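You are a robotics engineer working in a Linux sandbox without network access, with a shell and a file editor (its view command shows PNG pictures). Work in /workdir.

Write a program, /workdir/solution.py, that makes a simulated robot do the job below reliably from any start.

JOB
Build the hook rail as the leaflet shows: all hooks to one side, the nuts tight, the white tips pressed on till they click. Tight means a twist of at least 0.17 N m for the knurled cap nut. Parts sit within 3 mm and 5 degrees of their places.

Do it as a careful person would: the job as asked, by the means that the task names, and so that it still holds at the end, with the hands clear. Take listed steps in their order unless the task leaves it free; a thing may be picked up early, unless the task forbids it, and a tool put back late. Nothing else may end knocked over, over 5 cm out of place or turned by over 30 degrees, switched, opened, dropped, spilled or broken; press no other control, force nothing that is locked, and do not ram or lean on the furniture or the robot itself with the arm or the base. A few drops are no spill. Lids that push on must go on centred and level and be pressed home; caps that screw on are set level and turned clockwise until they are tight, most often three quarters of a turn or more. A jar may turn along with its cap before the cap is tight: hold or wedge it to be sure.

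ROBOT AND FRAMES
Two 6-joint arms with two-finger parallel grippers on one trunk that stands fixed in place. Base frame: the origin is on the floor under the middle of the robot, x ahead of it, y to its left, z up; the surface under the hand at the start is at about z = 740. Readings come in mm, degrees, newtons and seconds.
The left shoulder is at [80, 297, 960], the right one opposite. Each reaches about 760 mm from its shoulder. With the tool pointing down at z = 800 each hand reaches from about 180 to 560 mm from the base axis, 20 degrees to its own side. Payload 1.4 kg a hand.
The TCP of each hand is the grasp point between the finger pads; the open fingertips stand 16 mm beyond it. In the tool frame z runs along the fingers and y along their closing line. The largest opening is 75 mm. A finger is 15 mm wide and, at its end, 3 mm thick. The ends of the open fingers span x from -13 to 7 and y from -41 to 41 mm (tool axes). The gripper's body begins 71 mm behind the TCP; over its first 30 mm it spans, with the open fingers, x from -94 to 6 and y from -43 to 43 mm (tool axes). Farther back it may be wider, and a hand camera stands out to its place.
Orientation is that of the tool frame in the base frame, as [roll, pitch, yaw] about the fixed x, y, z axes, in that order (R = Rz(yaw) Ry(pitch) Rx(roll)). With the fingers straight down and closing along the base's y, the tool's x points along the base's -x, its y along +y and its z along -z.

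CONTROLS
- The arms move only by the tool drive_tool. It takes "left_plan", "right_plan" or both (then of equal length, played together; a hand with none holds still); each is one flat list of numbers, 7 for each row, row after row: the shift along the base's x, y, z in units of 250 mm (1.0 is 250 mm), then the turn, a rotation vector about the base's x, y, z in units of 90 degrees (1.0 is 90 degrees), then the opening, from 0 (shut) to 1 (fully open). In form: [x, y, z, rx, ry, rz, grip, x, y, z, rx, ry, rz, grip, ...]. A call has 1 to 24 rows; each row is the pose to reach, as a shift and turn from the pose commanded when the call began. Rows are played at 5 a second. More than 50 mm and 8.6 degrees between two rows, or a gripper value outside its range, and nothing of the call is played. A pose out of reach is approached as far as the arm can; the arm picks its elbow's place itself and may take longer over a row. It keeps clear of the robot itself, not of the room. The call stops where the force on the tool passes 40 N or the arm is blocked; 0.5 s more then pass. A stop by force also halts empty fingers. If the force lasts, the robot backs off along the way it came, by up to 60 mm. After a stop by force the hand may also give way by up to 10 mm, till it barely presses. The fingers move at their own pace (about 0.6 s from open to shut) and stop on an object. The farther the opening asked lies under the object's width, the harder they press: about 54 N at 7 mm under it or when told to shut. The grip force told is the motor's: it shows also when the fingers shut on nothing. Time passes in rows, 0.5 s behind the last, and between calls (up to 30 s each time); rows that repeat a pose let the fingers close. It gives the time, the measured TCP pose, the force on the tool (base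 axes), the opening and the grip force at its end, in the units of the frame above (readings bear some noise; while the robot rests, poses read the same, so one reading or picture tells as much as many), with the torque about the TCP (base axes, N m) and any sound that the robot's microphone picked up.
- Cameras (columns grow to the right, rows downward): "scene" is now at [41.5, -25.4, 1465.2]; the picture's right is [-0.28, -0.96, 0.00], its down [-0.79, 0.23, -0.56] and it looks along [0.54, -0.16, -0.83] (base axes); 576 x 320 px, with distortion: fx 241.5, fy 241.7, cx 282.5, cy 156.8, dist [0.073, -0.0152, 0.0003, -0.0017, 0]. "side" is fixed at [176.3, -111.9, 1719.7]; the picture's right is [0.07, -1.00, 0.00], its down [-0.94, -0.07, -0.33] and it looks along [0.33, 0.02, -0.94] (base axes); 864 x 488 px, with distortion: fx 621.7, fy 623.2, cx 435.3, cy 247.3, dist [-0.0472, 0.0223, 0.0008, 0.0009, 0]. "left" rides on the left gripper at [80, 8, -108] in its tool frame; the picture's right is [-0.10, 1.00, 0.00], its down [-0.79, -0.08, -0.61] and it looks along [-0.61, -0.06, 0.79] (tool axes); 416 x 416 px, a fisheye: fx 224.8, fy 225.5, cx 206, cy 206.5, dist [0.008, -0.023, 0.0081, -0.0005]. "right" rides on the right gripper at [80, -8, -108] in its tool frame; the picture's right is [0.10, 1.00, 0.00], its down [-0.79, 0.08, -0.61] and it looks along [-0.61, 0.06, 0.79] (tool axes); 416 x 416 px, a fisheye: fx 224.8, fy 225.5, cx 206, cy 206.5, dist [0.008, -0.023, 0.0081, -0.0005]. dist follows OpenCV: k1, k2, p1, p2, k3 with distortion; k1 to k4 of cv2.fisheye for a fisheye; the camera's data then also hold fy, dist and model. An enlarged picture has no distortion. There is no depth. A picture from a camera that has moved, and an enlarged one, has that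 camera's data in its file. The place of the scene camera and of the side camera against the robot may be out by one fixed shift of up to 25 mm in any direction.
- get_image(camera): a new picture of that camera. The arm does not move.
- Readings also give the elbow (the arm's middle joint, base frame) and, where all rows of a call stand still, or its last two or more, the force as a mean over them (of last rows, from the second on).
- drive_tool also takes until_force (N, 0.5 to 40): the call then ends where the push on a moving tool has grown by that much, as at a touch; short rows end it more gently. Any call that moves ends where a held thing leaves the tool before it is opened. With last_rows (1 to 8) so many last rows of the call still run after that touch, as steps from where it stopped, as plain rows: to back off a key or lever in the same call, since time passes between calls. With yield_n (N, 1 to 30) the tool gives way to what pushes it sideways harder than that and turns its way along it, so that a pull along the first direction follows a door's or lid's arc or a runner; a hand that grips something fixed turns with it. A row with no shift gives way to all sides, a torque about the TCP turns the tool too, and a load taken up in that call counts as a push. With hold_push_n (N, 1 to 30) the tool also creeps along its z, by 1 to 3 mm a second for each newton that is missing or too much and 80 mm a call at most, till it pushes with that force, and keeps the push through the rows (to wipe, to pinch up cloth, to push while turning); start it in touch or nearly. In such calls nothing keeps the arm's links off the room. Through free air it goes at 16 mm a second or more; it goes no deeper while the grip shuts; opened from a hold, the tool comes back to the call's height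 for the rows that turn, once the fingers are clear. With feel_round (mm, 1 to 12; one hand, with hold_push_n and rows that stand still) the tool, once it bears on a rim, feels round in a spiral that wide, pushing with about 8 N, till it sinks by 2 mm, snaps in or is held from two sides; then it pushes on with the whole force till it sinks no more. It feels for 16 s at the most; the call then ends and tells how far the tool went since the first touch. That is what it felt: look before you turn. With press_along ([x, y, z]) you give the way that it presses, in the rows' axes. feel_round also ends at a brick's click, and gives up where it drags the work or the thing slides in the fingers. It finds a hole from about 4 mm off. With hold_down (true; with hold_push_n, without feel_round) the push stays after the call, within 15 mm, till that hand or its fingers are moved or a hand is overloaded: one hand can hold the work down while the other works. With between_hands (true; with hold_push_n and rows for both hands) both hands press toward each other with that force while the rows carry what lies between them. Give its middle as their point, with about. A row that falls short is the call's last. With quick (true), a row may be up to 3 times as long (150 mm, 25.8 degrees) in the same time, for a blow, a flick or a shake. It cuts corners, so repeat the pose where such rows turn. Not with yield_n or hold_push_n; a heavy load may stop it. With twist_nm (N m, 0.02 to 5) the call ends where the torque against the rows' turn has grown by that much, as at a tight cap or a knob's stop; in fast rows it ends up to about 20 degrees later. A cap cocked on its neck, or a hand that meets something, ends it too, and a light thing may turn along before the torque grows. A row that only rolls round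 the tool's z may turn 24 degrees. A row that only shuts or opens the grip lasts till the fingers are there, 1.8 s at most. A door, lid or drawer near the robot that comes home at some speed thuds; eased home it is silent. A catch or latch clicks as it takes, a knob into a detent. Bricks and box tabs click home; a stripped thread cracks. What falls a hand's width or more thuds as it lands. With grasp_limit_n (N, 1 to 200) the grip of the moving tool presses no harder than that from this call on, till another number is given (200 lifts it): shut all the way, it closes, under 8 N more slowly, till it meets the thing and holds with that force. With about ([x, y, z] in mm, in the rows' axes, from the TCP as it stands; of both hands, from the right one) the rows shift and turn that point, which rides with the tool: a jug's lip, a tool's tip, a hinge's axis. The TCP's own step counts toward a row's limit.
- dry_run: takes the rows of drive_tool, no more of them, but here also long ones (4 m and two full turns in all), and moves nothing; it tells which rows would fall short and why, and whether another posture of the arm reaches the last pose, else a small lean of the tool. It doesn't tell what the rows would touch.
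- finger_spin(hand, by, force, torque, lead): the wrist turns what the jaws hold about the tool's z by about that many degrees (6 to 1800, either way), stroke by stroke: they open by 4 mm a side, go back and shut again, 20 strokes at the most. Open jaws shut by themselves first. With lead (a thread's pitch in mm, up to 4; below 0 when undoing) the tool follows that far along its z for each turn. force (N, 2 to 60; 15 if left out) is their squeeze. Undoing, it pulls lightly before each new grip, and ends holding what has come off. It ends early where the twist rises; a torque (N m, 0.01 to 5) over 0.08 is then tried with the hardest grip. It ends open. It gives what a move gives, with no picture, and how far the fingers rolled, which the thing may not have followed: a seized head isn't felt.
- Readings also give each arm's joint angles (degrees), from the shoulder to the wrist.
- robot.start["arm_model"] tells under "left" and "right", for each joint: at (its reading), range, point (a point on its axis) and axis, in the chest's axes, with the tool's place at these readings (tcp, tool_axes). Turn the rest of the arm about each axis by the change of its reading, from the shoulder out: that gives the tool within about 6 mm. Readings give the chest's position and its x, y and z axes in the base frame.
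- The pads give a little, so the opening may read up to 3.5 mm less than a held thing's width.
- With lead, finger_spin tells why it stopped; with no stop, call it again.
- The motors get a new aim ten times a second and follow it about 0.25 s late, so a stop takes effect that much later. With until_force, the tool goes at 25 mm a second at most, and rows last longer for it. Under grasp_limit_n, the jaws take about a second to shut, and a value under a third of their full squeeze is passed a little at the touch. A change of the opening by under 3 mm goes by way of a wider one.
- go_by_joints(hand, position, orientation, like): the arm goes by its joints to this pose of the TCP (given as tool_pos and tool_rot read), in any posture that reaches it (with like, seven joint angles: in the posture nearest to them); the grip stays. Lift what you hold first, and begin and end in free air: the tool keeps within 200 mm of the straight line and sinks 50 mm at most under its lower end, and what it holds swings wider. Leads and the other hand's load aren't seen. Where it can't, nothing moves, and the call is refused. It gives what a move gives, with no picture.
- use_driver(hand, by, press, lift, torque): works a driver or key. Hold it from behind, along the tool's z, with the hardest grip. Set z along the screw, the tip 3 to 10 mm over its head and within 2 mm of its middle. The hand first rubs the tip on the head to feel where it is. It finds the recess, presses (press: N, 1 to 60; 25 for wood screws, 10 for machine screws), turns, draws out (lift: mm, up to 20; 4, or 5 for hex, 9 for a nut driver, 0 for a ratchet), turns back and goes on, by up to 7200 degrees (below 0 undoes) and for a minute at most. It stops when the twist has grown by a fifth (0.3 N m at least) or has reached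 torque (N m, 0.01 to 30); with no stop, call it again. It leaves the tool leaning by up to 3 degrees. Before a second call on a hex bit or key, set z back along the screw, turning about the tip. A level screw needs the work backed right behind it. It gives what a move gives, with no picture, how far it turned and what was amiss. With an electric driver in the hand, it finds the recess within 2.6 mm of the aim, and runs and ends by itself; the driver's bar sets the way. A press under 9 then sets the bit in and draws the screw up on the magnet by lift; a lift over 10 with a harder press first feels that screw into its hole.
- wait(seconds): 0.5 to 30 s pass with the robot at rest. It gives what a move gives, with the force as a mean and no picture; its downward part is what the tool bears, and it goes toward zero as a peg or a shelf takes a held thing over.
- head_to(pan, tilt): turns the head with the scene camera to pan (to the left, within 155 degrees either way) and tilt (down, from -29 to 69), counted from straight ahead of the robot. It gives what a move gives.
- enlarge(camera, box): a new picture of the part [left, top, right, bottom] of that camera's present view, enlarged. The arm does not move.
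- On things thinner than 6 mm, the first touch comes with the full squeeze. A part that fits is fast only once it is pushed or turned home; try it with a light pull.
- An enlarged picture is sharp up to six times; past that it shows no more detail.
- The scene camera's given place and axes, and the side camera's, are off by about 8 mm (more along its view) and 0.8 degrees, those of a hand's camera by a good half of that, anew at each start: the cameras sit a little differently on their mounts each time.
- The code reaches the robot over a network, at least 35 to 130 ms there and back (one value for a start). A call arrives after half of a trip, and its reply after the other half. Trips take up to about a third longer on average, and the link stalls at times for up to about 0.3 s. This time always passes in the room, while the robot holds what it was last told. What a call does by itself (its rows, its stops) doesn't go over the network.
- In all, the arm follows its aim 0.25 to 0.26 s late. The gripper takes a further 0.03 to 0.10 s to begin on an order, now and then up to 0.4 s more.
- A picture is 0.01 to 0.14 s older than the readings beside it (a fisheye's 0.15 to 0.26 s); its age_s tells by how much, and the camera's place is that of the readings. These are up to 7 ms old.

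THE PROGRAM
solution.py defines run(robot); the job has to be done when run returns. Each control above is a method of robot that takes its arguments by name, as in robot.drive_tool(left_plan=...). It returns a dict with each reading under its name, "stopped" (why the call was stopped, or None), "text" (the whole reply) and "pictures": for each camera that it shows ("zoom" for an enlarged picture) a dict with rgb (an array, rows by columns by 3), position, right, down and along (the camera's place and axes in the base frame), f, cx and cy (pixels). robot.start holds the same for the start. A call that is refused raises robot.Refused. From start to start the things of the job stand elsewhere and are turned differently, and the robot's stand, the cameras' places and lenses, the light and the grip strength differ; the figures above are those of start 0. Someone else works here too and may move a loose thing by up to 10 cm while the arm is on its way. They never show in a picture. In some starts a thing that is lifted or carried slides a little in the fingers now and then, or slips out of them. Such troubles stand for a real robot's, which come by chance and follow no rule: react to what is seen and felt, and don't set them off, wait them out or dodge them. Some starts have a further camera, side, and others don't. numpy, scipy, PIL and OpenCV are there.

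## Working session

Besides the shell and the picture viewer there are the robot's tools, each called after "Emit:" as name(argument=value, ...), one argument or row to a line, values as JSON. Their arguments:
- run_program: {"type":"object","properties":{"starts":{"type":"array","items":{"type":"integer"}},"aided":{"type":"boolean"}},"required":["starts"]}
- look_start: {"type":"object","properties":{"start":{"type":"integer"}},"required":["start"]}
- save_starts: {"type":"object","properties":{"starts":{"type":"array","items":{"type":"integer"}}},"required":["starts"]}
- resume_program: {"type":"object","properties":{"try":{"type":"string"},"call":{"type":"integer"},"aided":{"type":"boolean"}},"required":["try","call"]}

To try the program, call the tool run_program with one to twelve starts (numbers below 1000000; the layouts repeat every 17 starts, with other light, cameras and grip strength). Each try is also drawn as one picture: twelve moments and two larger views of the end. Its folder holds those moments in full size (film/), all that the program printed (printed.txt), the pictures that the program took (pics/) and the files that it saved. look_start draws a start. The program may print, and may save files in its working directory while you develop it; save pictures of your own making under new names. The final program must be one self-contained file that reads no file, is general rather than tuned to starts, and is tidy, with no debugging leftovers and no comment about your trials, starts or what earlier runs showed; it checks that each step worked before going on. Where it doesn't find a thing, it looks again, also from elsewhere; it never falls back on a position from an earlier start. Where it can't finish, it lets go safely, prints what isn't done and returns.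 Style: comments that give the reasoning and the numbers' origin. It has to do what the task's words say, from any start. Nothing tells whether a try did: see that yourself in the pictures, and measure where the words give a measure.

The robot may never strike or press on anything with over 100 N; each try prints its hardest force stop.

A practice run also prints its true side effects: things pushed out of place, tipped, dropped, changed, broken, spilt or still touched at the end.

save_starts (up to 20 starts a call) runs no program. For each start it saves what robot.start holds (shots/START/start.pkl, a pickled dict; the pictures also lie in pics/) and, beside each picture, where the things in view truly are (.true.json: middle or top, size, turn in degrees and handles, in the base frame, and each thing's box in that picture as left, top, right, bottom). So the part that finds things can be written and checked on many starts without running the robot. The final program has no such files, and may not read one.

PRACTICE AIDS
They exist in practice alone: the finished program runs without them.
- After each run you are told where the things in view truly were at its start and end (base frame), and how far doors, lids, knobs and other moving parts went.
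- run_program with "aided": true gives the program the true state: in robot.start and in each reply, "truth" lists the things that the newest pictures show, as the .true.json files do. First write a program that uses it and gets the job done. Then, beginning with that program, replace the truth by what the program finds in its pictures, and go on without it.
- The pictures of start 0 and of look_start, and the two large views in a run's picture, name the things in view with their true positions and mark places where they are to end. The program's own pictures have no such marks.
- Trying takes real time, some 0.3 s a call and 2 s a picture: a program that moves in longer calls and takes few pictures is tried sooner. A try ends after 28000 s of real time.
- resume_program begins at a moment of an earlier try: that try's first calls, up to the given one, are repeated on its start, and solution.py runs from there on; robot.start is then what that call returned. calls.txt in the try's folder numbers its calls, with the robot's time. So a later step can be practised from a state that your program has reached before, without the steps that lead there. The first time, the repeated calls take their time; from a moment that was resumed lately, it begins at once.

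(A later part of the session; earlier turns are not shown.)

```bash
cd /workdir && ls && wc -l src/* && cat build.sh && cat src/10_kin.py src/15_shapes.py
```

```text
__pycache__
build.sh
bund.py
dev
dev0.py
iddata.py
kin0.py
lay.py
ld.py
lib.py
mont.py
pics
runs
shots
solution.py
src
src_022
start0
stats.py
sub.py
t.py
t2.py
t3.py
t4.py
tid.py
tplan.py
vis0.py
  115 src/10_kin.py
  236 src/15_shapes.py
   55 src/20_view.py
  164 src/25_fit.py
  199 src/30_survey.py
  267 src/40_arm.py
  214 src/50_plan.py
  240 src/60_job.py
  312 src/70_build.py
 1802 total
#!/bin/bash
# build.sh [dev file]: src/*.py (+ dev main) -> solution.py
cd /workdir; cat src/*.py $@ > solution.py; python3 -m py_compile solution.py
import copy
import functools
import itertools

import numpy as np
import cv2
from scipy.spatial import ConvexHull
from scipy.optimize import least_squares
from scipy.spatial.transform import Rotation

# ---------------------------------------------------------------- geometry
# All lengths are in mm, all angles in degrees.

UP = np.array([0.0, 0.0, 1.0])
DOWN = np.diag([-1.0, 1.0, -1.0])    # tool axes: fingers down, camera toward the robot
TABLE = 740.0                        # the calibration makes this the table's height


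def unit(v):
    return v / np.maximum(np.linalg.norm(v, axis=-1, keepdims=True), 1e-9)


def norm(v):
    return np.linalg.norm(v, axis=-1)


def wrap(angle, period=360.0):
    return (angle + period / 2) % period - period / 2


def heading(v):
    return np.degrees(np.arctan2(v[..., 1], v[..., 0]))


def flat(angle):
    """Level unit vector with this heading."""
    a = np.radians(angle)
    return np.stack([np.cos(a), np.sin(a), 0 * a], -1)


def turn(axis, angle):
    """Rotation about x (0), y (1) or z (2); takes arrays of angles too."""
    a = np.radians(np.asarray(angle, float))
    i, j = (axis + 1) % 3, (axis + 2) % 3
    m = np.zeros(a.shape + (3, 3))
    m[..., axis, axis] = 1
    m[..., i, i] = m[..., j, j] = np.cos(a)
    m[..., j, i] = np.sin(a)
    m[..., i, j] = -np.sin(a)
    return m


def from_rotvec(v):
    return Rotation.from_rotvec(v, degrees=True).as_matrix()


def to_rotvec(m):
    return Rotation.from_matrix(m).as_rotvec(degrees=True)


def between(origin, end, step, angle):
    """Poses from the origin straight to the end, at most `step` and `angle` apart."""
    shift, swing = end[0] - origin[0], to_rotvec(end[1] @ origin[1].T)
    count = int(max(1, np.ceil(norm(shift) / step), np.ceil(norm(swing) / angle)))
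    return [(origin[0] + shift * s, from_rotvec(swing * s) @ origin[1]) for s in np.arange(1, count + 1) / count]


def attitude(yaw, tilt=0.0, roll=0.0):
    """Tool axes. yaw: where the camera looks; tilt swings the fingers that way,
    about their closing line; roll lifts one end of the closing line."""
    return turn(2, yaw) @ turn(0, roll) @ turn(1, -np.asarray(tilt, float)) @ DOWN


# ---------------------------------------------------------------- kinematics
# Link lengths as robot.start["arm_model"] gives them; both arms are alike.

SHOULDER_OUT, UPPER_ARM, FOREARM = 20.0, 264.0, float(np.hypot(245, 60))
FOREARM_KINK = float(np.degrees(np.arctan2(60, 245)))
WRIST_LINK = 74.0
WRIST_TO_TCP = np.array([44.0, 0.0, 166.3])      # tool axes
# Joint ranges: pan, shoulder, elbow, wrist pitch, wrist yaw (0 = straight), roll.
# The elbow stays bent: a stretched arm reads its joints' friction as a force of 40 N.
JOINT_LOW = np.array([-120.0, -60.0, FOREARM_KINK + 14, -88.0, -88.0, -118.0])
JOINT_HIGH = np.array([120.0, 118.0, 165.0, 88.0, 88.0, 118.0])


def forward(q):
    """TCP position (from the top of the pan axis) and tool axes for joint angles q."""
    upper = np.radians(q[..., 1])
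    fore = np.radians(q[..., 1] + q[..., 2] - FOREARM_KINK)
    pitch = q[..., 1] + q[..., 2] + q[..., 3]
    link = np.radians(pitch)
    out = SHOULDER_OUT + UPPER_ARM * np.sin(upper) + FOREARM * np.sin(fore) + WRIST_LINK * np.sin(link)
    up = UPPER_ARM * np.cos(upper) + FOREARM * np.cos(fore) + WRIST_LINK * np.cos(link)
    axes = turn(2, q[..., 0]) @ turn(1, pitch - 180) @ turn(0, q[..., 4]) @ turn(2, q[..., 5]) @ DOWN
    return flat(q[..., 0]) * out[..., None] + UP * up[..., None] + axes @ WRIST_TO_TCP, axes


def inverse(pos, axes):
    """Joint angles, elbow up. Out of reach, the elbow comes out under its lower end."""
    wrist = pos - axes @ WRIST_TO_TCP
    pan = heading(wrist)
    local = turn(2, -pan) @ axes
    pitch = np.degrees(np.arctan2(local[..., 0, 2], local[..., 2, 2])) % 360
    yaw = np.degrees(np.arcsin(np.clip(local[..., 1, 2], -1, 1)))
    rest = turn(0, -yaw) @ turn(1, 180 - pitch) @ local @ DOWN
    out = norm(wrist[..., :2]) - SHOULDER_OUT - WRIST_LINK * np.sin(np.radians(pitch))
    up = wrist[..., 2] - WRIST_LINK * np.cos(np.radians(pitch))
    cos_bend = (out ** 2 + up ** 2 - UPPER_ARM ** 2 - FOREARM ** 2) / (2 * UPPER_ARM * FOREARM)
    bend = np.arccos(np.clip(cos_bend, -1, 1))
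    shoulder = np.degrees(np.arctan2(out, up)
                          - np.arctan2(FOREARM * np.sin(bend), UPPER_ARM + FOREARM * np.cos(bend)))
    elbow = np.degrees(bend) + FOREARM_KINK - 100 * np.maximum(cos_bend - 1, 0)
    return np.stack([pan, shoulder, elbow, pitch - shoulder - elbow, yaw, heading(rest[..., 0])], -1)



# ---------------------------------------------------------------- shapes
# Every thing is a few convex solids. Each has `edges` to look for in a picture, `points`
# all over it, and a `gap` to other points, which tells what hides or would touch what.

def segment(start, end, step):
    """Points along a straight edge, each followed by the edge's direction."""
    count = max(1, int(round(norm(end - start) / step)))
    points = start + np.outer((np.arange(count) + 0.5) / count, end - start)
    return np.c_[points, np.tile(unit(end - start), (count, 1))]


def circle(radius, height, step):
    around = np.linspace(0, 360, max(8, int(2 * np.pi * radius / step)), endpoint=False)
    return np.c_[flat(around) * radius + UP * height, flat(around + 90)]


class Lathe:
    """A turned solid: (radius, height) pairs from its foot up, and the radii of the holes
    in its foot and top. On a smooth one only the outline shows, on the others every rim."""

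    def __init__(self, profile, at=(0, 0, 0), bores=(0, 0), smooth=False, flutes=()):
        self.radii, self.heights = np.array(profile, float).T
        self.at, self.bores, self.smooth, self.flutes = np.array(at, float), bores, smooth, flutes

    def points(self):
        heights = np.union1d(self.heights, np.arange(self.heights[0] + 5, self.heights[-1] - 2, 5))
        return np.concatenate([circle(np.interp(z, self.heights, self.radii), z, 4.0)[:, :3] for z in heights]) + self.at

    def gap(self, points):
        local = points - self.at
        z = local[..., 2]
        return np.maximum(norm(local[..., :2]) - np.interp(z, self.heights, self.radii),
                          np.maximum(self.heights[0] - z, z - self.heights[-1]))

    def edges(self, eye, step):
        eye = eye - self.at
        r, z = self.radii, self.heights
        # A face is seen where the cosine of the angle from the eye's side exceeds its limit.
        limits = (r[:-1] - (z[:-1] - eye[2]) * np.diff(r) / np.diff(z)) / norm(eye[:2])
        limits = np.r_[2 * np.sign(eye[2] - z[0]), limits, 2 * np.sign(z[-1] - eye[2])]
        found = [circle(bore, height, step) for bore, height in zip(self.bores, z[[0, -1]]) if bore]
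        found += [segment(flat(a) * r[0] + UP * (z[0] + 2), flat(a) * r[1] + UP * z[1], step) for a in self.flutes]
        for i in range(len(r)):
            rim = circle(r[i], z[i], step)
            cosine = rim[:, :2] @ unit(eye[:2]) / r[i]
            below, above = cosine > limits[i], cosine > limits[i + 1]
            found.append(rim[below ^ above if self.smooth else below | above])
            if abs(limits[i + 1]) < 1:
                for way in flat(heading(eye) + np.degrees(np.arccos(limits[i + 1])) * np.array([-1, 1])):
                    found.append(segment(way * r[i] + UP * z[i], way * r[i + 1] + UP * z[i + 1], step))
        return np.concatenate(found) + np.r_[self.at, 0, 0, 0]


class Hull:
    """The convex solid round these corners."""

    def __init__(self, corners):
        self.hull = ConvexHull(corners)
        self.corners, self.planes = self.hull.points, self.hull.equations

    def creases(self):
        faces = self.hull.simplices
        return [self.corners[np.intersect1d(faces[a], faces[b])] for a, others in enumerate(self.hull.neighbors)
                for b in others if a < b and self.planes[a, :3] @ self.planes[b, :3] < 0.99]

    def points(self):
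        return np.r_[self.corners, self.edges(None, 5.0)[:, :3]]

    def gap(self, points):
        return (points @ self.planes[:, :3].T + self.planes[:, 3]).max(-1)

    def edges(self, eye, step):
        return np.concatenate([segment(a, b, step) for a, b in self.creases])


class Drilled:
    """A flat solid with upright holes through it."""

    def __init__(self, solid, places, radius):
        self.solid, self.places, self.radius, self.points = solid, places, radius, solid.points

    def gap(self, points):
        to_hole = norm(points[..., None, :2] - self.places[:, :2]).min(-1)
        return np.maximum(self.solid.gap(points), self.radius - to_hole)

    def edges(self, eye, step):
        # The rims are drawn closer than the long edges, since they alone tell the lengthwise place.
        rims = [circle(self.radius, z, step / 2) + np.r_[place, 0, 0, 0]
                for z in np.unique(self.solid.corners[:, 2]) for place in self.places]
        return np.concatenate([self.solid.edges(eye, step)] + rims)


class Posed:
    """A solid that is turned and shifted."""

    def __init__(self, solid, pos, axes):
        self.solid, self.pos, self.axes = solid, np.array(pos, float), axes
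        self.points = solid.points @ axes.T + self.pos

    def gap(self, points):
        return self.solid.gap((points - self.pos) @ self.axes)

    def edges(self, eye, step):
        found = self.solid.edges((eye - self.pos) @ self.axes, step)
        return np.c_[found[:, :3] @ self.axes.T + self.pos, found[:, 3:] @ self.axes.T]


def block(xs, ys, zs):
    return Hull([(x, y, z) for x in xs for y in ys for z in zs])


def fingers(opening, length):
    """The last `length` mm of both fingers, in tool axes. As the hand's camera shows them,
    they are straight on its side, and widen and thicken evenly from a flat end."""
    return [Hull([(x, side * ((opening + PAD_GIVE) / 2 + y), FINGERTIP - back) for back in (0, length)
                  for x in (7, -4.2 - 0.9 * back) for y in (0, 2.75 + 0.173 * back)]) for side in (-1, 1)]


# The parts' sizes, measured in enlarged pictures. A part's origin is in the middle of
# its foot (a hook's: under its hub); a hook's prong lies along x, the rail along y.
FINGERTIP = 16.0
PAD_GIVE = 1.3           # the opening reads this much under the gap between the fingers
PAD = np.array([(x, 0, FINGERTIP - back) for back in np.arange(0, 12, 0.5)
                for x in np.linspace(7, -4.2 - 0.9 * back, 24)])      # points all over a pad's end
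STUD_PLACES = np.outer([127.5, 42.5, -42.5, -127.5], [0, 1, 0])
STUD_TOP = 56.0
PRONG = np.array([46.3, 0.0, 0.0])
PRONG_TOP, HUB_TOP = 40.0, 16.0


def stud(at):
    return [Lathe([(4, 8), (4, 39)], at, smooth=True), Lathe([(4, 38.7), (4, 54.4), (2.9, STUD_TOP)], at)]


def cap_nut(at, flutes=()):
    return [Lathe([(10.7, 0), (10.9, 15.3)], at, (4.6, 0), True, flutes), Lathe([(10.9, 16.6), (8, 21.6), (7.3, 22)], at)]


HOOK_ARM = [Lathe([(3.5, 13), (3.5, 38.8), (2.4, PRONG_TOP)], PRONG),                  # prong, bend and rod
            Posed(Lathe([(3.5, -1.3), (3.5, 8.7)], smooth=True), (41, 0, 7.7), turn(1, 45)),
            Posed(Lathe([(3.5, 8), (3.5, 41.3)], smooth=True), (0, 0, 7.7), turn(1, 90))]
HOOK_BODY = [Lathe([(10, 4.3), (10, 15), (9, HUB_TOP)], bores=(4.6, 4.6))] + [           # hub, saddle and lips
    block((side * inner, side * 19), (-11, 11), zs) for side in (-1, 1) for inner, zs in ((5.5, (4, 7.7)), (15.5, (0.3, 4)))]
SHAPES = {
    "stud": stud((0, 0, 0)),
    "plate": [block((-30, 30), (-170, 170), (0, 8))] + [solid for at in STUD_PLACES for solid in stud(at)],
    "bar": [Drilled(block((-15, 15), (-170, 170), (0, 6)), STUD_PLACES, 4.7)],
    "spacer": [Lathe([(10, 0), (10, 16)], bores=(5.6, 5.6))],
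    "nut": cap_nut((0, 0, 0)),
    "tip": [Lathe([(7.5, 0), (7.5, 12.6), (6.1, 14.6), (4, 16)], bores=(4.2, 0), smooth=True)],
    "hook": HOOK_ARM + HOOK_BODY,
}

# How a dropped part can come to rest, from its convex hull and centre of mass. In the part's
# own axes: what points down, the line to grip along and the point to grip at; then that
# point's height. The shape is built over that point, with y as the line and its top toward x.
RESTS = {
    "lying spacer": ((1, 0, 0), (0, 1, 0), (0, 0, 10), 9.7),
    "lying nut": ((1, 0, 0), (0, 1, 0), (0, 0, 11), 10.8),
    "lying tip": ((1, 0, 0), (0, 1, 0), (0, 0, 9), 7.4),
    "left-lying hook": ((0, 0.98, 0.21), (-1, 0, 0), (0, -8, 5), 19.4),
    "right-lying hook": ((0, -0.98, 0.21), (1, 0, 0), (0, 8, 5), 19.4),
    "upturned nut": ((0, 0, 1), (0, 1, 0), (0, 0, 8), 14.0),
    "upturned tip": ((0, 0, 1), (0, 1, 0), (0, 0, 6), 10.0),
    "upturned hook": ((-0.41, 0, 0.91), (0, -1, 0), (0, 0, 8), 11.3),
}


def fallen(kind, down, line, point, height):
    up = -unit(np.array(down, float))
    axes = np.array([np.cross(line, up), line, up])
    # A standing nut's flutes mirror the table and don't show; on top of a lying one they glitter.
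    solids = cap_nut((0, 0, 0), range(150, 211, 15)) if kind == "lying nut" else SHAPES[kind.split()[-1]]
    return [Posed(solid, UP * height - axes @ point, axes) for solid in solids]


SHAPES.update({kind: fallen(kind, *rest) for kind, rest in RESTS.items()})
PART_KINDS = ("spacer", "nut", "tip", "hook", *RESTS)
ROUND = ("spacer", "nut", "tip", "upturned nut", "upturned tip")         # alike from all sides
SIGHT_STEPS = np.r_[0.5, 1, 2, 3, 4.5, 6:30:2, 30:100:4, 100:200:8]      # along a line of sight


class Thing:
    """Solids with a pose: a part, the fingers, or something in the way."""

    def __init__(self, kind, pos, axes=np.eye(3), solids=None):
        self.kind, self.pos, self.axes = kind, np.array(pos, float), axes
        self.solids = SHAPES[kind] if solids is None else solids
        self.match = 0.0

    def at(self, pos, axes=None):
        return Thing(self.kind, pos, self.axes if axes is None else axes, self.solids)

    def seen_from(self, pos, axes):
        """The same thing in the frame with this pose."""
        return self.at((self.pos - pos) @ axes, axes.T @ self.axes)

    def carried_by(self, pos, axes):
        return self.at(pos + axes @ self.pos, axes @ self.axes)

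    def world(self, points):
        return points @ self.axes.T + self.pos

    def gap(self, points):
        """About how far these points are from it; below 0 inside."""
        local = (points - self.pos) @ self.axes
        return functools.reduce(np.minimum, (solid.gap(local) for solid in self.solids))

    @property
    def sort(self):
        """What it is, however it lies."""
        return self.kind.split()[-1]

    @property
    def yaw(self):
        return heading(self.axes[:, 0])

    def skin(self):
        """Points along its edges, close enough that no finger fits between them."""
        return self.world(np.concatenate([solid.points for solid in self.solids]))

    def edges(self, eye, step, cover=()):
        """Points on the edges that show from there, and the edges' directions."""
        found = np.concatenate([solid.edges((eye - self.pos) @ self.axes, step) for solid in self.solids])
        points = self.world(found[:, :3])
        rays = points[:, None] + unit(eye - points)[:, None] * SIGHT_STEPS[:, None]
        seen = self.gap(rays).min(1) > -0.15
        for other in cover:
            seen &= other.gap(rays).min(1) > 0.7
        return points[seen], found[seen, 3:] @ self.axes.T
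```

```bash
cd /workdir && cat src/20_view.py src/25_fit.py
```

```text
# ---------------------------------------------------------------- pictures

class View:
    """A picture, its lens, and where its camera stood (axes: right, down, along)."""

    def __init__(self, picture):
        self.rgb = np.asarray(picture["rgb"])
        self.size = np.array(self.rgb.shape[1::-1])
        u, _, vt = np.linalg.svd(np.array([picture["right"], picture["down"], picture["along"]]).T)
        self.axes, self.pos = u @ vt, np.array(picture["position"], float)
        self.focal = np.array([picture["f"], picture.get("fy", picture["f"])], float)
        self.centre = np.array([picture["cx"], picture["cy"]], float)
        self.dist = picture.get("dist")
        self.fisheye = picture.get("model") == "fisheye"
        self.joints = self.tool = None            # a hand's picture: see Arm.place

    def pixels(self, points):
        seen = (points - self.pos) @ self.axes
        if self.fisheye:
            side = np.maximum(norm(seen[..., :2]), 1e-9)
            a = np.arctan2(side, seen[..., 2])
            bent = a * (1 + sum(k * a ** (2 * i + 2) for i, k in enumerate(self.dist)))
            xy = seen[..., :2] * (bent / side)[..., None]
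        else:
            xy = seen[..., :2] / np.maximum(seen[..., 2:], 1e-3)
            if self.dist is not None:
                r2 = np.minimum((xy ** 2).sum(-1, keepdims=True), 3.0)
                xy = xy * (1 + self.dist[0] * r2 + self.dist[1] * r2 ** 2)
        return xy * self.focal + self.centre

    def shows(self, pixels, border=2):
        inside = ((pixels >= border) & (pixels <= self.size - 1 - border)).all(-1)
        if self.fisheye:                          # the corners lie outside the lens's circle
            inside &= norm(pixels - self.centre) < 0.56 * self.size[0]
        return inside

    def box(self, points, least):
        """The box for enlarge that holds these points, at least that wide."""
        px = self.pixels(points)
        shape = self.size / self.size[0]
        width = min(max(least, *((px.max(0) - px.min(0)) / shape)), self.size[0])
        half = width * shape / 2
        middle = np.clip((px.max(0) + px.min(0)) / 2, half, self.size - half)
        return [int(round(v)) for v in (*(middle - half), *(middle + half))]


    def crop(self, points, margin):
        """The part that shows these points and that many pixels around them."""
        px = self.pixels(np.atleast_2d(points))
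        low = np.clip(px.min(0) - margin, 0, self.size - 8).astype(int)
        high = np.clip(px.max(0) + margin, low + 8, self.size).astype(int)
        part = copy.copy(self)
        part.rgb, part.size, part.centre = self.rgb[low[1]:high[1], low[0]:high[0]], high - low, self.centre - low
        return part


# ---------------------------------------------------------------- fitting a shape to a picture

DIRECTIONS = 12          # edge directions told apart in the coarse search
CLEAR_EDGE = 0.12        # a step of this share of the brightness counts as a full edge
DARK = 25.0              # added to the brightness, so that grain in black doesn't count


def outline(view, thing, step, cover):
    """The thing's edge points within the picture, their pixels and unit normals."""
    points, ways = thing.edges(view.pos, step, cover)
    px = view.pixels(points)
    along = unit(view.pixels(points + 0.05 * ways) - px)
    inside = view.shows(px, 3)
    return points[inside], px[inside], (along[:, ::-1] * [1, -1])[inside]


def silhouette(view, things, margin=0):
    """The pixels that these things cover, and that many round them."""
    mask = np.zeros(view.size[::-1], np.uint8)
    for thing in things:
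        for solid in thing.solids:
            points = thing.world(solid.points)
            px = view.pixels(points[(points - view.pos) @ view.axes[:, 2] > 20])
            if len(px):
                cv2.fillConvexPoly(mask, cv2.convexHull(np.round(px).astype(np.int32)), 1)
    return cv2.dilate(mask, cv2.getStructuringElement(cv2.MORPH_ELLIPSE, (2 * margin + 1,) * 2)) > 0


def motion(view, thing, points):
    """Pixels that these points move for each mm of shift and degree of turn of the thing."""
    moves = [np.broadcast_to(e, points.shape) for e in np.eye(3)]
    moves += [np.radians(np.cross(e, points - thing.pos)) for e in np.eye(3)]
    px = view.pixels(points)
    return np.stack([(view.pixels(points + 0.01 * m) - px) / 0.01 for m in moves], -1)


def edge_maps(view, shrink):
    """For each direction, how clearly an edge runs that way near each pixel (0 to 1)."""
    image = cv2.GaussianBlur(view.rgb.astype(np.float32), (0, 0), 0.4 + 0.6 * shrink)
    small = cv2.warpAffine(np.log(image + DARK), np.diag([1 / shrink] * 3)[:2], tuple((view.size / shrink).astype(int)))
    dy, dx = np.gradient(small, axis=(0, 1))
    xx, yy, xy = (dx * dx).mean(2), (dy * dy).mean(2), (dx * dy).mean(2)
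    maps = []
    for a in np.arange(DIRECTIONS) * 2 * np.pi / DIRECTIONS:
        across = np.sqrt(np.maximum((xx - yy) * np.cos(a) + 2 * xy * np.sin(a), 0))
        maps.append(3 * across / (3 * across + CLEAR_EDGE))
    return np.array(maps, np.float32)


def candidates(view, thing, reach, turns=(0,), grain=0.7, step=1.5, cover=(), level=True):
    """Slide the outline over the picture, up to `reach` mm and at each of these turns, and
    give the three places where it meets the most edges. With `level` the thing keeps its height."""
    middle = thing.edges(view.pos, 4 * step)[0].mean(0)
    rates = motion(view, thing, middle)[:, :3] * [1, 1, 0 if level else 1]
    scale = np.linalg.norm(rates, 2)
    shrink = max(1.0, grain * scale)
    half = int(np.ceil(reach * scale / shrink))
    maps = np.pad(edge_maps(view, shrink), ((0, 0), (half, half + 2), (half, half + 2)))
    grid = np.stack(np.meshgrid(*[np.arange(-half, half + 1)] * 2), -1) * shrink
    shifts = grid @ np.linalg.pinv(rates).T
    # Of two equal matches the nearer one is the likelier.
    favour = np.where(norm(shifts) <= reach, 1 - 0.1 * (norm(shifts) / reach) ** 2, 0)
    scores = np.zeros((len(turns),) + favour.shape, np.float32)
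    for angle, total in zip(turns, scores):
        _, px, normals = outline(view, thing.at(thing.pos, turn(2, angle) @ thing.axes), step, cover)
        kinds = np.round(heading(normals) / 180 * DIRECTIONS).astype(int) % DIRECTIONS
        for kind, (x, y) in zip(kinds, np.round(px / shrink).astype(int)):
            total += maps[kind, y:y + 2 * half + 1, x:x + 2 * half + 1]
        total *= favour / max(len(px), 1)
    found = []
    while not found or len(found) < 3 and scores.max() > 0.75 * found[0].match:
        best = np.unravel_index(scores.argmax(), scores.shape)
        shift = shifts[best[1:]] * (scores[best] > 0)
        found.append(thing.at(thing.pos + shift, turn(2, turns[best[0]]) @ thing.axes))
        found[-1].match = scores[best]
        scores[:, norm(shifts - shift) < 3 * grain] = 0
    return found


def search(*arguments, **options):
    return candidates(*arguments, **options)[0]


def find_edges(image, px, normals, reach):
    """Across each outline point, the offset in pixels of the best edge and its clearness."""
    offsets = np.arange(-np.ceil(reach) - 2, np.ceil(reach) + 2.1, 0.5)
    profile = 0
    for aside in (-2, 0, 2):
        at = px[:, None] + normals[:, None] * offsets[:, None] + aside * (normals[:, ::-1] * [1, -1])[:, None]
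        profile += cv2.remap(image, at.astype(np.float32), None, cv2.INTER_LINEAR, borderMode=cv2.BORDER_REPLICATE) / 3
    steps = norm(profile[:, 4:] - profile[:, :-4]) / (norm(profile).mean(1, keepdims=True) + np.sqrt(3) * DARK)
    before, here, after = steps[:, :-2], steps[:, 1:-1], steps[:, 2:]
    clear = np.where((here >= before) & (here > after), 2 * here / (2 * here + CLEAR_EDGE), 0)
    exact = offsets[3:-3] + 0.25 * (before - after) / np.minimum(before - 2 * here + after, -1e-9)
    pick = np.arange(len(px)), (clear * np.exp(-0.5 * (offsets[3:-3] / reach) ** 2 * 2)).argmax(1)
    return np.clip(exact[pick], -2 * reach, 2 * reach), clear[pick]


def refine(views, thing, spread, step=0.8, cover=(), prior=None):
    """Draw the outline onto the nearest edges. `spread` is how far the pose may differ
    from the prior one: three shifts and three turns. The result's `match` is the share
    of its outline that lies on a clear edge."""
    prior = prior or thing
    spread = np.array(spread, float) + 1e-4
    images = [cv2.GaussianBlur(view.rgb.astype(np.float32), (0, 0), 1.0) for view in views]
    for reach_mm, least in ((1.0, 3), (0.7, 2.5), (0.5, 2), (0.4, 1.5), (0.3, 1.5), (0.3, 1.5)):
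        found = [np.zeros((0, 9))]
        for view, image in zip(views, images):
            points, px, normals = outline(view, thing, step, cover)
            if len(points):
                rates = np.einsum("ni,nij->nj", normals, motion(view, thing, points))
                reach = max(reach_mm * norm(rates[:, :3]).mean(), least)
                found.append(np.c_[(*find_edges(image, px, normals, reach), np.full(len(px), reach), rates)])
        found = np.concatenate(found)
        if len(found) < 10:
            return thing.at(thing.pos)
        (offsets, clear, reach), rates = found[:, :3].T, found[:, 3:]
        drift = np.r_[thing.pos - prior.pos, to_rotvec(thing.axes @ prior.axes.T)]
        change = np.zeros(6)
        for _ in range(4):
            misses = (offsets - rates @ change) / reach
            # Neighbouring points err alike, so the outline counts as 50 readings to a pixel.
            weights = clear ** 2 / (1 + (2 * misses) ** 2) ** 2 * 50 / len(found)
            change = np.linalg.solve((rates.T * weights) @ rates + np.diag(spread ** -2.0),
                                     (rates.T * weights) @ offsets - drift / spread ** 2)
        thing = thing.at(thing.pos + change[:3], from_rotvec(change[3:]) @ thing.axes)
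    thing.match = np.mean((clear > 0.35) & (np.abs(misses) < 0.7))
    thing.soft = np.mean(clear * np.exp(-(misses * reach) ** 2))
    return thing


def best_fit(view, thing, reach, spread, turns=(0,), cover=(), level=True):
    """The thing as this picture shows it, within `reach` mm of where it is expected."""
    fits = [refine([view], rough, spread, cover=cover, prior=rough if reach > 8 else thing)
            for rough in candidates(view, thing, reach, turns, grain=0.5, cover=cover, level=level)]
    found = max(fits, key=lambda fit: fit.match)
    found.view = view
    return found


def sight_line(found):
    """From the camera to the middle of what it saw of a thing. A fit gets this
    direction right even where reflections make it miss the distance by 5 mm."""
    return unit(found.edges(found.view.pos, 3.0)[0].mean(0) - found.view.pos)


def raised(found, rise):
    """The pose that looks the same in its picture but lies that much higher."""
    ray = sight_line(found)
    return found.at(found.pos + ray * rise / ray[2])


def crossing(fits, height):
    """Where the lines of sight of several fits meet, at about this height. The doubts are
    0.4 mm across a line (gear play), 4 mm along it, and 1.5 mm in the height."""
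    weight = np.outer(UP, UP) / 1.5 ** 2
    total = weight @ UP * height
    for found in fits:
        ray = sight_line(found)
        own = np.eye(3) / 0.4 ** 2 + np.outer(ray, ray) * (1 / 4 ** 2 - 1 / 0.4 ** 2)
        weight, total = weight + own, total + own @ found.pos
    return fits[-1].at(np.linalg.solve(weight, total))
```

```bash
cd /workdir && cat src/30_survey.py
```

```text
# ---------------------------------------------------------------- the survey

# The stretch of table that either arm can reach, in tiles that the head camera enlarges.
TILE_XS = ((120, 360), (340, 580), (560, 820))
TILE_YS = ((-700, -310), (-340, 50), (20, 410))
MAP_GRAIN = 0.7          # mm to a pixel of the map, about what the tiles resolve
MAP_CORNER = np.array([TILE_XS[-1][1], TILE_YS[-1][1], TABLE])
BAR_LIES = TABLE + 14    # on its two blocks


def warmth(rgb):
    """Red over blue: 0.5 to 0.8 on the table's wood in any light, near 0 on the parts."""
    return np.log((rgb[..., 0] + 8.0) / (rgb[..., 2] + 8.0))


def patches(mask, least):
    """The mask's connected patches of at least that many square mm, as pixel lists."""
    count, labels, stats, _ = cv2.connectedComponentsWithStats(mask.astype(np.uint8))
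    return [np.argwhere(labels[y:y + h, x:x + w] == i)[:, ::-1] + (x, y)
            for i, (x, y, w, h, area) in enumerate(stats) if i and area * MAP_GRAIN ** 2 >= least]


def extent(patch):
    """Its length and breadth in mm."""
    return 4 * MAP_GRAIN * np.linalg.svd(patch - patch.mean(0), compute_uv=False) / np.sqrt(len(patch))


def morph(mask, operation, size):
    disc = cv2.getStructuringElement(cv2.MORPH_ELLIPSE, (int(size / MAP_GRAIN) | 1,) * 2)
    return cv2.morphologyEx(mask.astype(np.uint8), operation, disc) > 0


class Survey:
    """Pictures taken from one place, joined into a map that looks straight down."""

    def __init__(self, tiles):
        eye = tiles[0].pos
        x, y = np.meshgrid(np.arange(MAP_CORNER[0], TILE_XS[0][0], -MAP_GRAIN),
                           np.arange(MAP_CORNER[1], TILE_YS[0][0], -MAP_GRAIN), indexing="ij")
        ground = np.stack([x, y, np.full(x.shape, TABLE)], -1)
        rgb, best = np.zeros(ground.shape, np.float32), np.zeros(x.shape)
        for tile in tiles:
            px = tile.pixels(ground).astype(np.float32)
            inside = np.minimum(px, tile.size - 1 - px).min(-1) * tile.shows(px)
            # Each picture has an exposure of its own; its wood is brought to one level.
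            wood = tile.rgb[warmth(tile.rgb) > 0.35]
            gain = 130 / np.median(wood[:, 1]) if len(wood) > 2000 else 1.0
            rgb[inside > best] = gain * cv2.remap(tile.rgb, px, None, cv2.INTER_LINEAR)[inside > best]
            best = np.maximum(best, inside)
        self.view = View(dict(rgb=rgb, position=eye, right=[0, -1, 0], down=[-1, 0, 0], along=[0, 0, -1],
                              f=(eye[2] - TABLE) / MAP_GRAIN, cx=(MAP_CORNER[1] - eye[1]) / MAP_GRAIN,
                              cy=(MAP_CORNER[0] - eye[0]) / MAP_GRAIN))
        soft = cv2.GaussianBlur(rgb, (0, 0), 1.0)
        warm = warmth(soft)
        self.grey = warm < 0.6 * np.median(warm[warm > 0.35])
        # Brightness as a share of the wood's nearby, which evens out the shadows.
        around = lambda a: cv2.blur((a * ~self.grey).astype(np.float32), (120, 120)) + 1e-3 * a.mean()
        self.light = soft[..., 1] / (around(soft[..., 1]) / around(np.ones(x.shape)))

    def ground(self, px, height):
        """The points at this height that these pixels show."""
        offset = (np.asarray(px, float) - self.view.centre) / self.view.focal * (self.view.pos[2] - height)
        return np.concatenate([self.view.pos[:2] - offset[..., ::-1], 0 * offset[..., :1] + height], -1)

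    def strip(self, kind, width, height):
        """The plate or the bar: a black strip, 340 mm long and about this wide."""
        for patch in patches(morph(self.grey & (self.light < 0.95), cv2.MORPH_OPEN, 7), 0.6 * 340 * width):
            points = self.ground(patch, height + 4)
            _, _, (along, across, _) = np.linalg.svd(points - points.mean(0), full_matrices=False)
            sizes = np.sqrt(12) * (points @ np.c_[along, across]).std(0)
            if abs(sizes[0] - 340) < 30 and abs(sizes[1] - width) < 12:
                guess = Thing(kind, points.mean(0) - 4 * UP, turn(2, wrap(heading(across), 180)))
                view = self.view.crop(guess.world(STUD_PLACES), 100)
                # Its length tells how far away it is: the camera's height may be 30 mm off.
                px = self.view.pixels(guess.pos)
                trials = [search(view, guess.at(self.ground(px, height + rise)), 5, step=3)
                          for rise in range(-36, 37, 6)]
                return refine([view], max(trials, key=lambda trial: trial.match), [3, 3, 6, 0, 0, 1], step=2)
        return None

    def leaflet(self):
        """The leaflet on its stand, from the straight foot of the large white patch."""
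        for patch in patches(morph(self.grey & (self.light > 1.05), cv2.MORPH_OPEN, 10), 8000):
            lowest = np.zeros(self.view.size[0])
            np.maximum.at(lowest, patch[:, 0], patch[:, 1])
            foot = self.ground(np.c_[np.arange(len(lowest)), lowest][lowest > 20], TABLE)
            lines = [(angle, foot @ flat(angle)) for angle in np.arange(-25.0, 25.0, 0.5)]
            angle, ahead = max(lines, key=lambda line: (line[1] < line[1].min() + 5).sum())
            ends = (foot @ flat(angle + 90))[ahead < ahead.min() + 5]
            if np.ptp(ends) > 250 and ahead.min() > 400:
                # It is 425 mm wide and 270 mm high, and its top leans back by 150 mm.
                wedge = Hull([(x, y, z) for x, z in ((0, 0), (145, 270), (170, 270), (170, 0))
                              for y in (ends.min() - 3, ends.max() + 3)])
                return Thing("leaflet", flat(angle) * ahead.min() + UP * TABLE, turn(2, angle), [wedge])
        return None

    def stand(self):
        """The robot's own board, 65 to 140 mm over the table's near edge, and the posts of
        arms and head on it. It reaches no farther than where the wood begins to show."""
        columns = self.view.pixels(np.array([(200, y, TABLE) for y in range(-400, 200, 20)]))[:, 0].astype(int)
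        rows = len(self.grey) - 5 - np.argmin(self.grey[-5::-1, columns], 0)
        front = min(np.median(self.ground(np.c_[columns, rows], 880)[:, 0]), 190)
        posts = [Lathe([(65, 880), (65, 1100)], (x, y, 0)) for x, y in ((60, 300), (60, -300), (-30, 0))]
        return Thing("stand", (0, 0, 0), solids=[block((-150, front + 2), (-470, 470), (802, 885))] + posts)

    def specks(self):
        """What is neither wood nor wide. The parts are under 26 mm wide; the room's things are wider."""
        wide = morph(morph(morph(self.grey, cv2.MORPH_CLOSE, 2), cv2.MORPH_OPEN, 27), cv2.MORPH_DILATE, 3)
        return self.grey & ~wide

    def overlay(self, mask, thing, reach, turns=(0,)):
        """The thing, shifted and turned so that it covers the most of this mask.
        Its `match` is the share of it that lies on the mask."""
        view = self.view.crop(thing.pos, int((reach + 70) / MAP_GRAIN))
        left, top = np.round(self.view.centre - view.centre).astype(int)
        half = int(reach / MAP_GRAIN)
        mask = np.pad(mask[top:top + view.size[1], left:left + view.size[0]], half).astype(np.float32)
        best = None
        for angle in turns:
            trial = thing.at(thing.pos, turn(2, angle) @ thing.axes)
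            shape = silhouette(view, [trial]).astype(np.float32)
            # Blurred, it settles in the middle of a patch that is smaller than itself.
            shares = cv2.matchTemplate(mask, cv2.GaussianBlur(shape, (0, 0), 2), cv2.TM_CCORR) / max(shape.sum(), 1)
            _, share, _, where = cv2.minMaxLoc(shares)
            if best is None or share * shape.sum() > best[0]:
                best = share * shape.sum(), share, trial, np.array(where) - half
        _, share, trial, shift = best
        found = trial.at(self.ground(self.view.pixels(trial.pos) + shift, trial.pos[2]))
        found.match = share
        return found

    def blobs(self, known):
        """The patches that may be parts, leaving out what these known things show."""
        left = morph(self.specks & ~silhouette(self.view, known, int(3 / MAP_GRAIN)), cv2.MORPH_OPEN, 2.5)
        return [patch for patch in patches(morph(left, cv2.MORPH_CLOSE, 4), 100)
                if extent(patch)[0] < 120 and extent(patch)[1] > 8]

    def part(self, patch):
        """The upright part that this patch is likeliest to be."""
        # What stands out from the wood is a part's top: black on a spacer, about as
        # bright as the wood on a chrome nut, and half as bright again on a tip.
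        light = np.percentile(self.light[patch[:, 1], patch[:, 0]], 75)
        hook = extent(patch)[0] > 42 and len(patch) * MAP_GRAIN ** 2 > 500
        kinds = (["hook"] if hook else ["spacer"] if light < 0.55 else ["tip"] if light > 1.45
                 else ["nut"] if light < 1.1 else ["nut", "tip"])
        pos = self.ground(patch.mean(0), TABLE + 12) - 12 * UP
        view = self.view.crop(pos, 130 if hook else 60)
        fits = [refine([view], search(view, Thing(kind, pos), 22 if hook else 8, range(0, 360, 5) if hook else (0,)),
                       [2, 2, 0, 0, 0, 4 * hook]) for kind in kinds]
        return max(fits, key=lambda fit: fit.match + (light - 1.3) * (fit.kind == "tip"))

    def recognise(self, patch, views, covers):
        """The part, in whatever rest, that this patch is, or None. The map is made from
        the first of these close pictures; `covers` lists what hides things in each."""
        mask = np.zeros(self.grey.shape, bool)
        mask[patch[:, 1], patch[:, 0]] = True
        best, best_score = None, 0.23
        # A lying part looks much alike from both ends, so each half of a turn gets a trial of its own.
        for kind, yaw in [(kind, yaw) for kind in PART_KINDS for yaw in (0, 180)[:1 if kind in ROUND else 2]]:
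            guess = Thing(kind, self.ground(patch.mean(0), TABLE + 12) - 12 * UP, turn(2, yaw))
            if guess.sort == "hook":
                guess, reach, turns = self.overlay(mask, guess, 35, range(0, 180, 6)), 4, range(-6, 7, 2)
            else:
                reach, turns = max(extent(patch)[0] / 2 - 5, 9), (0,) if kind in ROUND else range(0, 180, 6)
            spread = np.array([2, 2, 1.5, 0, 0, 4 * (kind not in ROUND)])
            fits = [best_fit(views[0], guess, reach, spread, turns, covers[0])]
            # As a share of the wood's brightness, black reads 0.2 to 0.3, chrome 0.6 to 0.9, white over 1.2.
            light = np.median(self.light[silhouette(self.view, fits)]) if fits[0].match else np.nan
            darkest, brightest = dict(spacer=(0, 0.45), tip=(1.1, 9)).get(guess.sort, (0.4, 1.15))
            if darkest < light < brightest:
                fits.append(best_fit(views[1], fits[0], 3, spread / 2, cover=covers[1]))
                match = (fits[0].match + fits[1].match) / 2
                # Chrome is full of edges, on which a small outline matches by chance up to 0.65.
                # Below that it also has to account for the whole patch.
                explained = 1 if match > 0.68 else silhouette(self.view, fits[:1], 2)[mask].mean()
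                score = match * explained * (0.8 if kind in ("upturned nut", "upturned tip") else 1)
                log("    ", kind, match, explained, light)
                if score > best_score:
                    best, best_score = crossing(fits, TABLE), score
        return best

    def room(self):
        wood = ~morph(self.grey, cv2.MORPH_OPEN, 27) & self.view.rgb.any(-1)
        return cv2.distanceTransform(np.pad(wood, 1).astype(np.uint8), cv2.DIST_L2, 3)[1:-1, 1:-1] * MAP_GRAIN

    def bare(self, points):
        """For each point on the table, how many mm of bare wood lie all round it."""
        px = np.clip(np.round(self.view.pixels(points)).astype(int), 0, self.view.size - 1)
        return self.room[px[..., 1], px[..., 0]]

    def follow(self, plate, cover):
        """The plate, with these parts on it, near where it was."""
        view = self.view.crop(plate.skin, 220)
        rough = search(view, plate.at(plate.pos * [1, 1, 0] + TABLE * UP), 110, range(-12, 13, 2), 2.0, 4.0, cover)
        return refine([view], rough, [3, 3, 0, 0, 0, 1], step=2)
```

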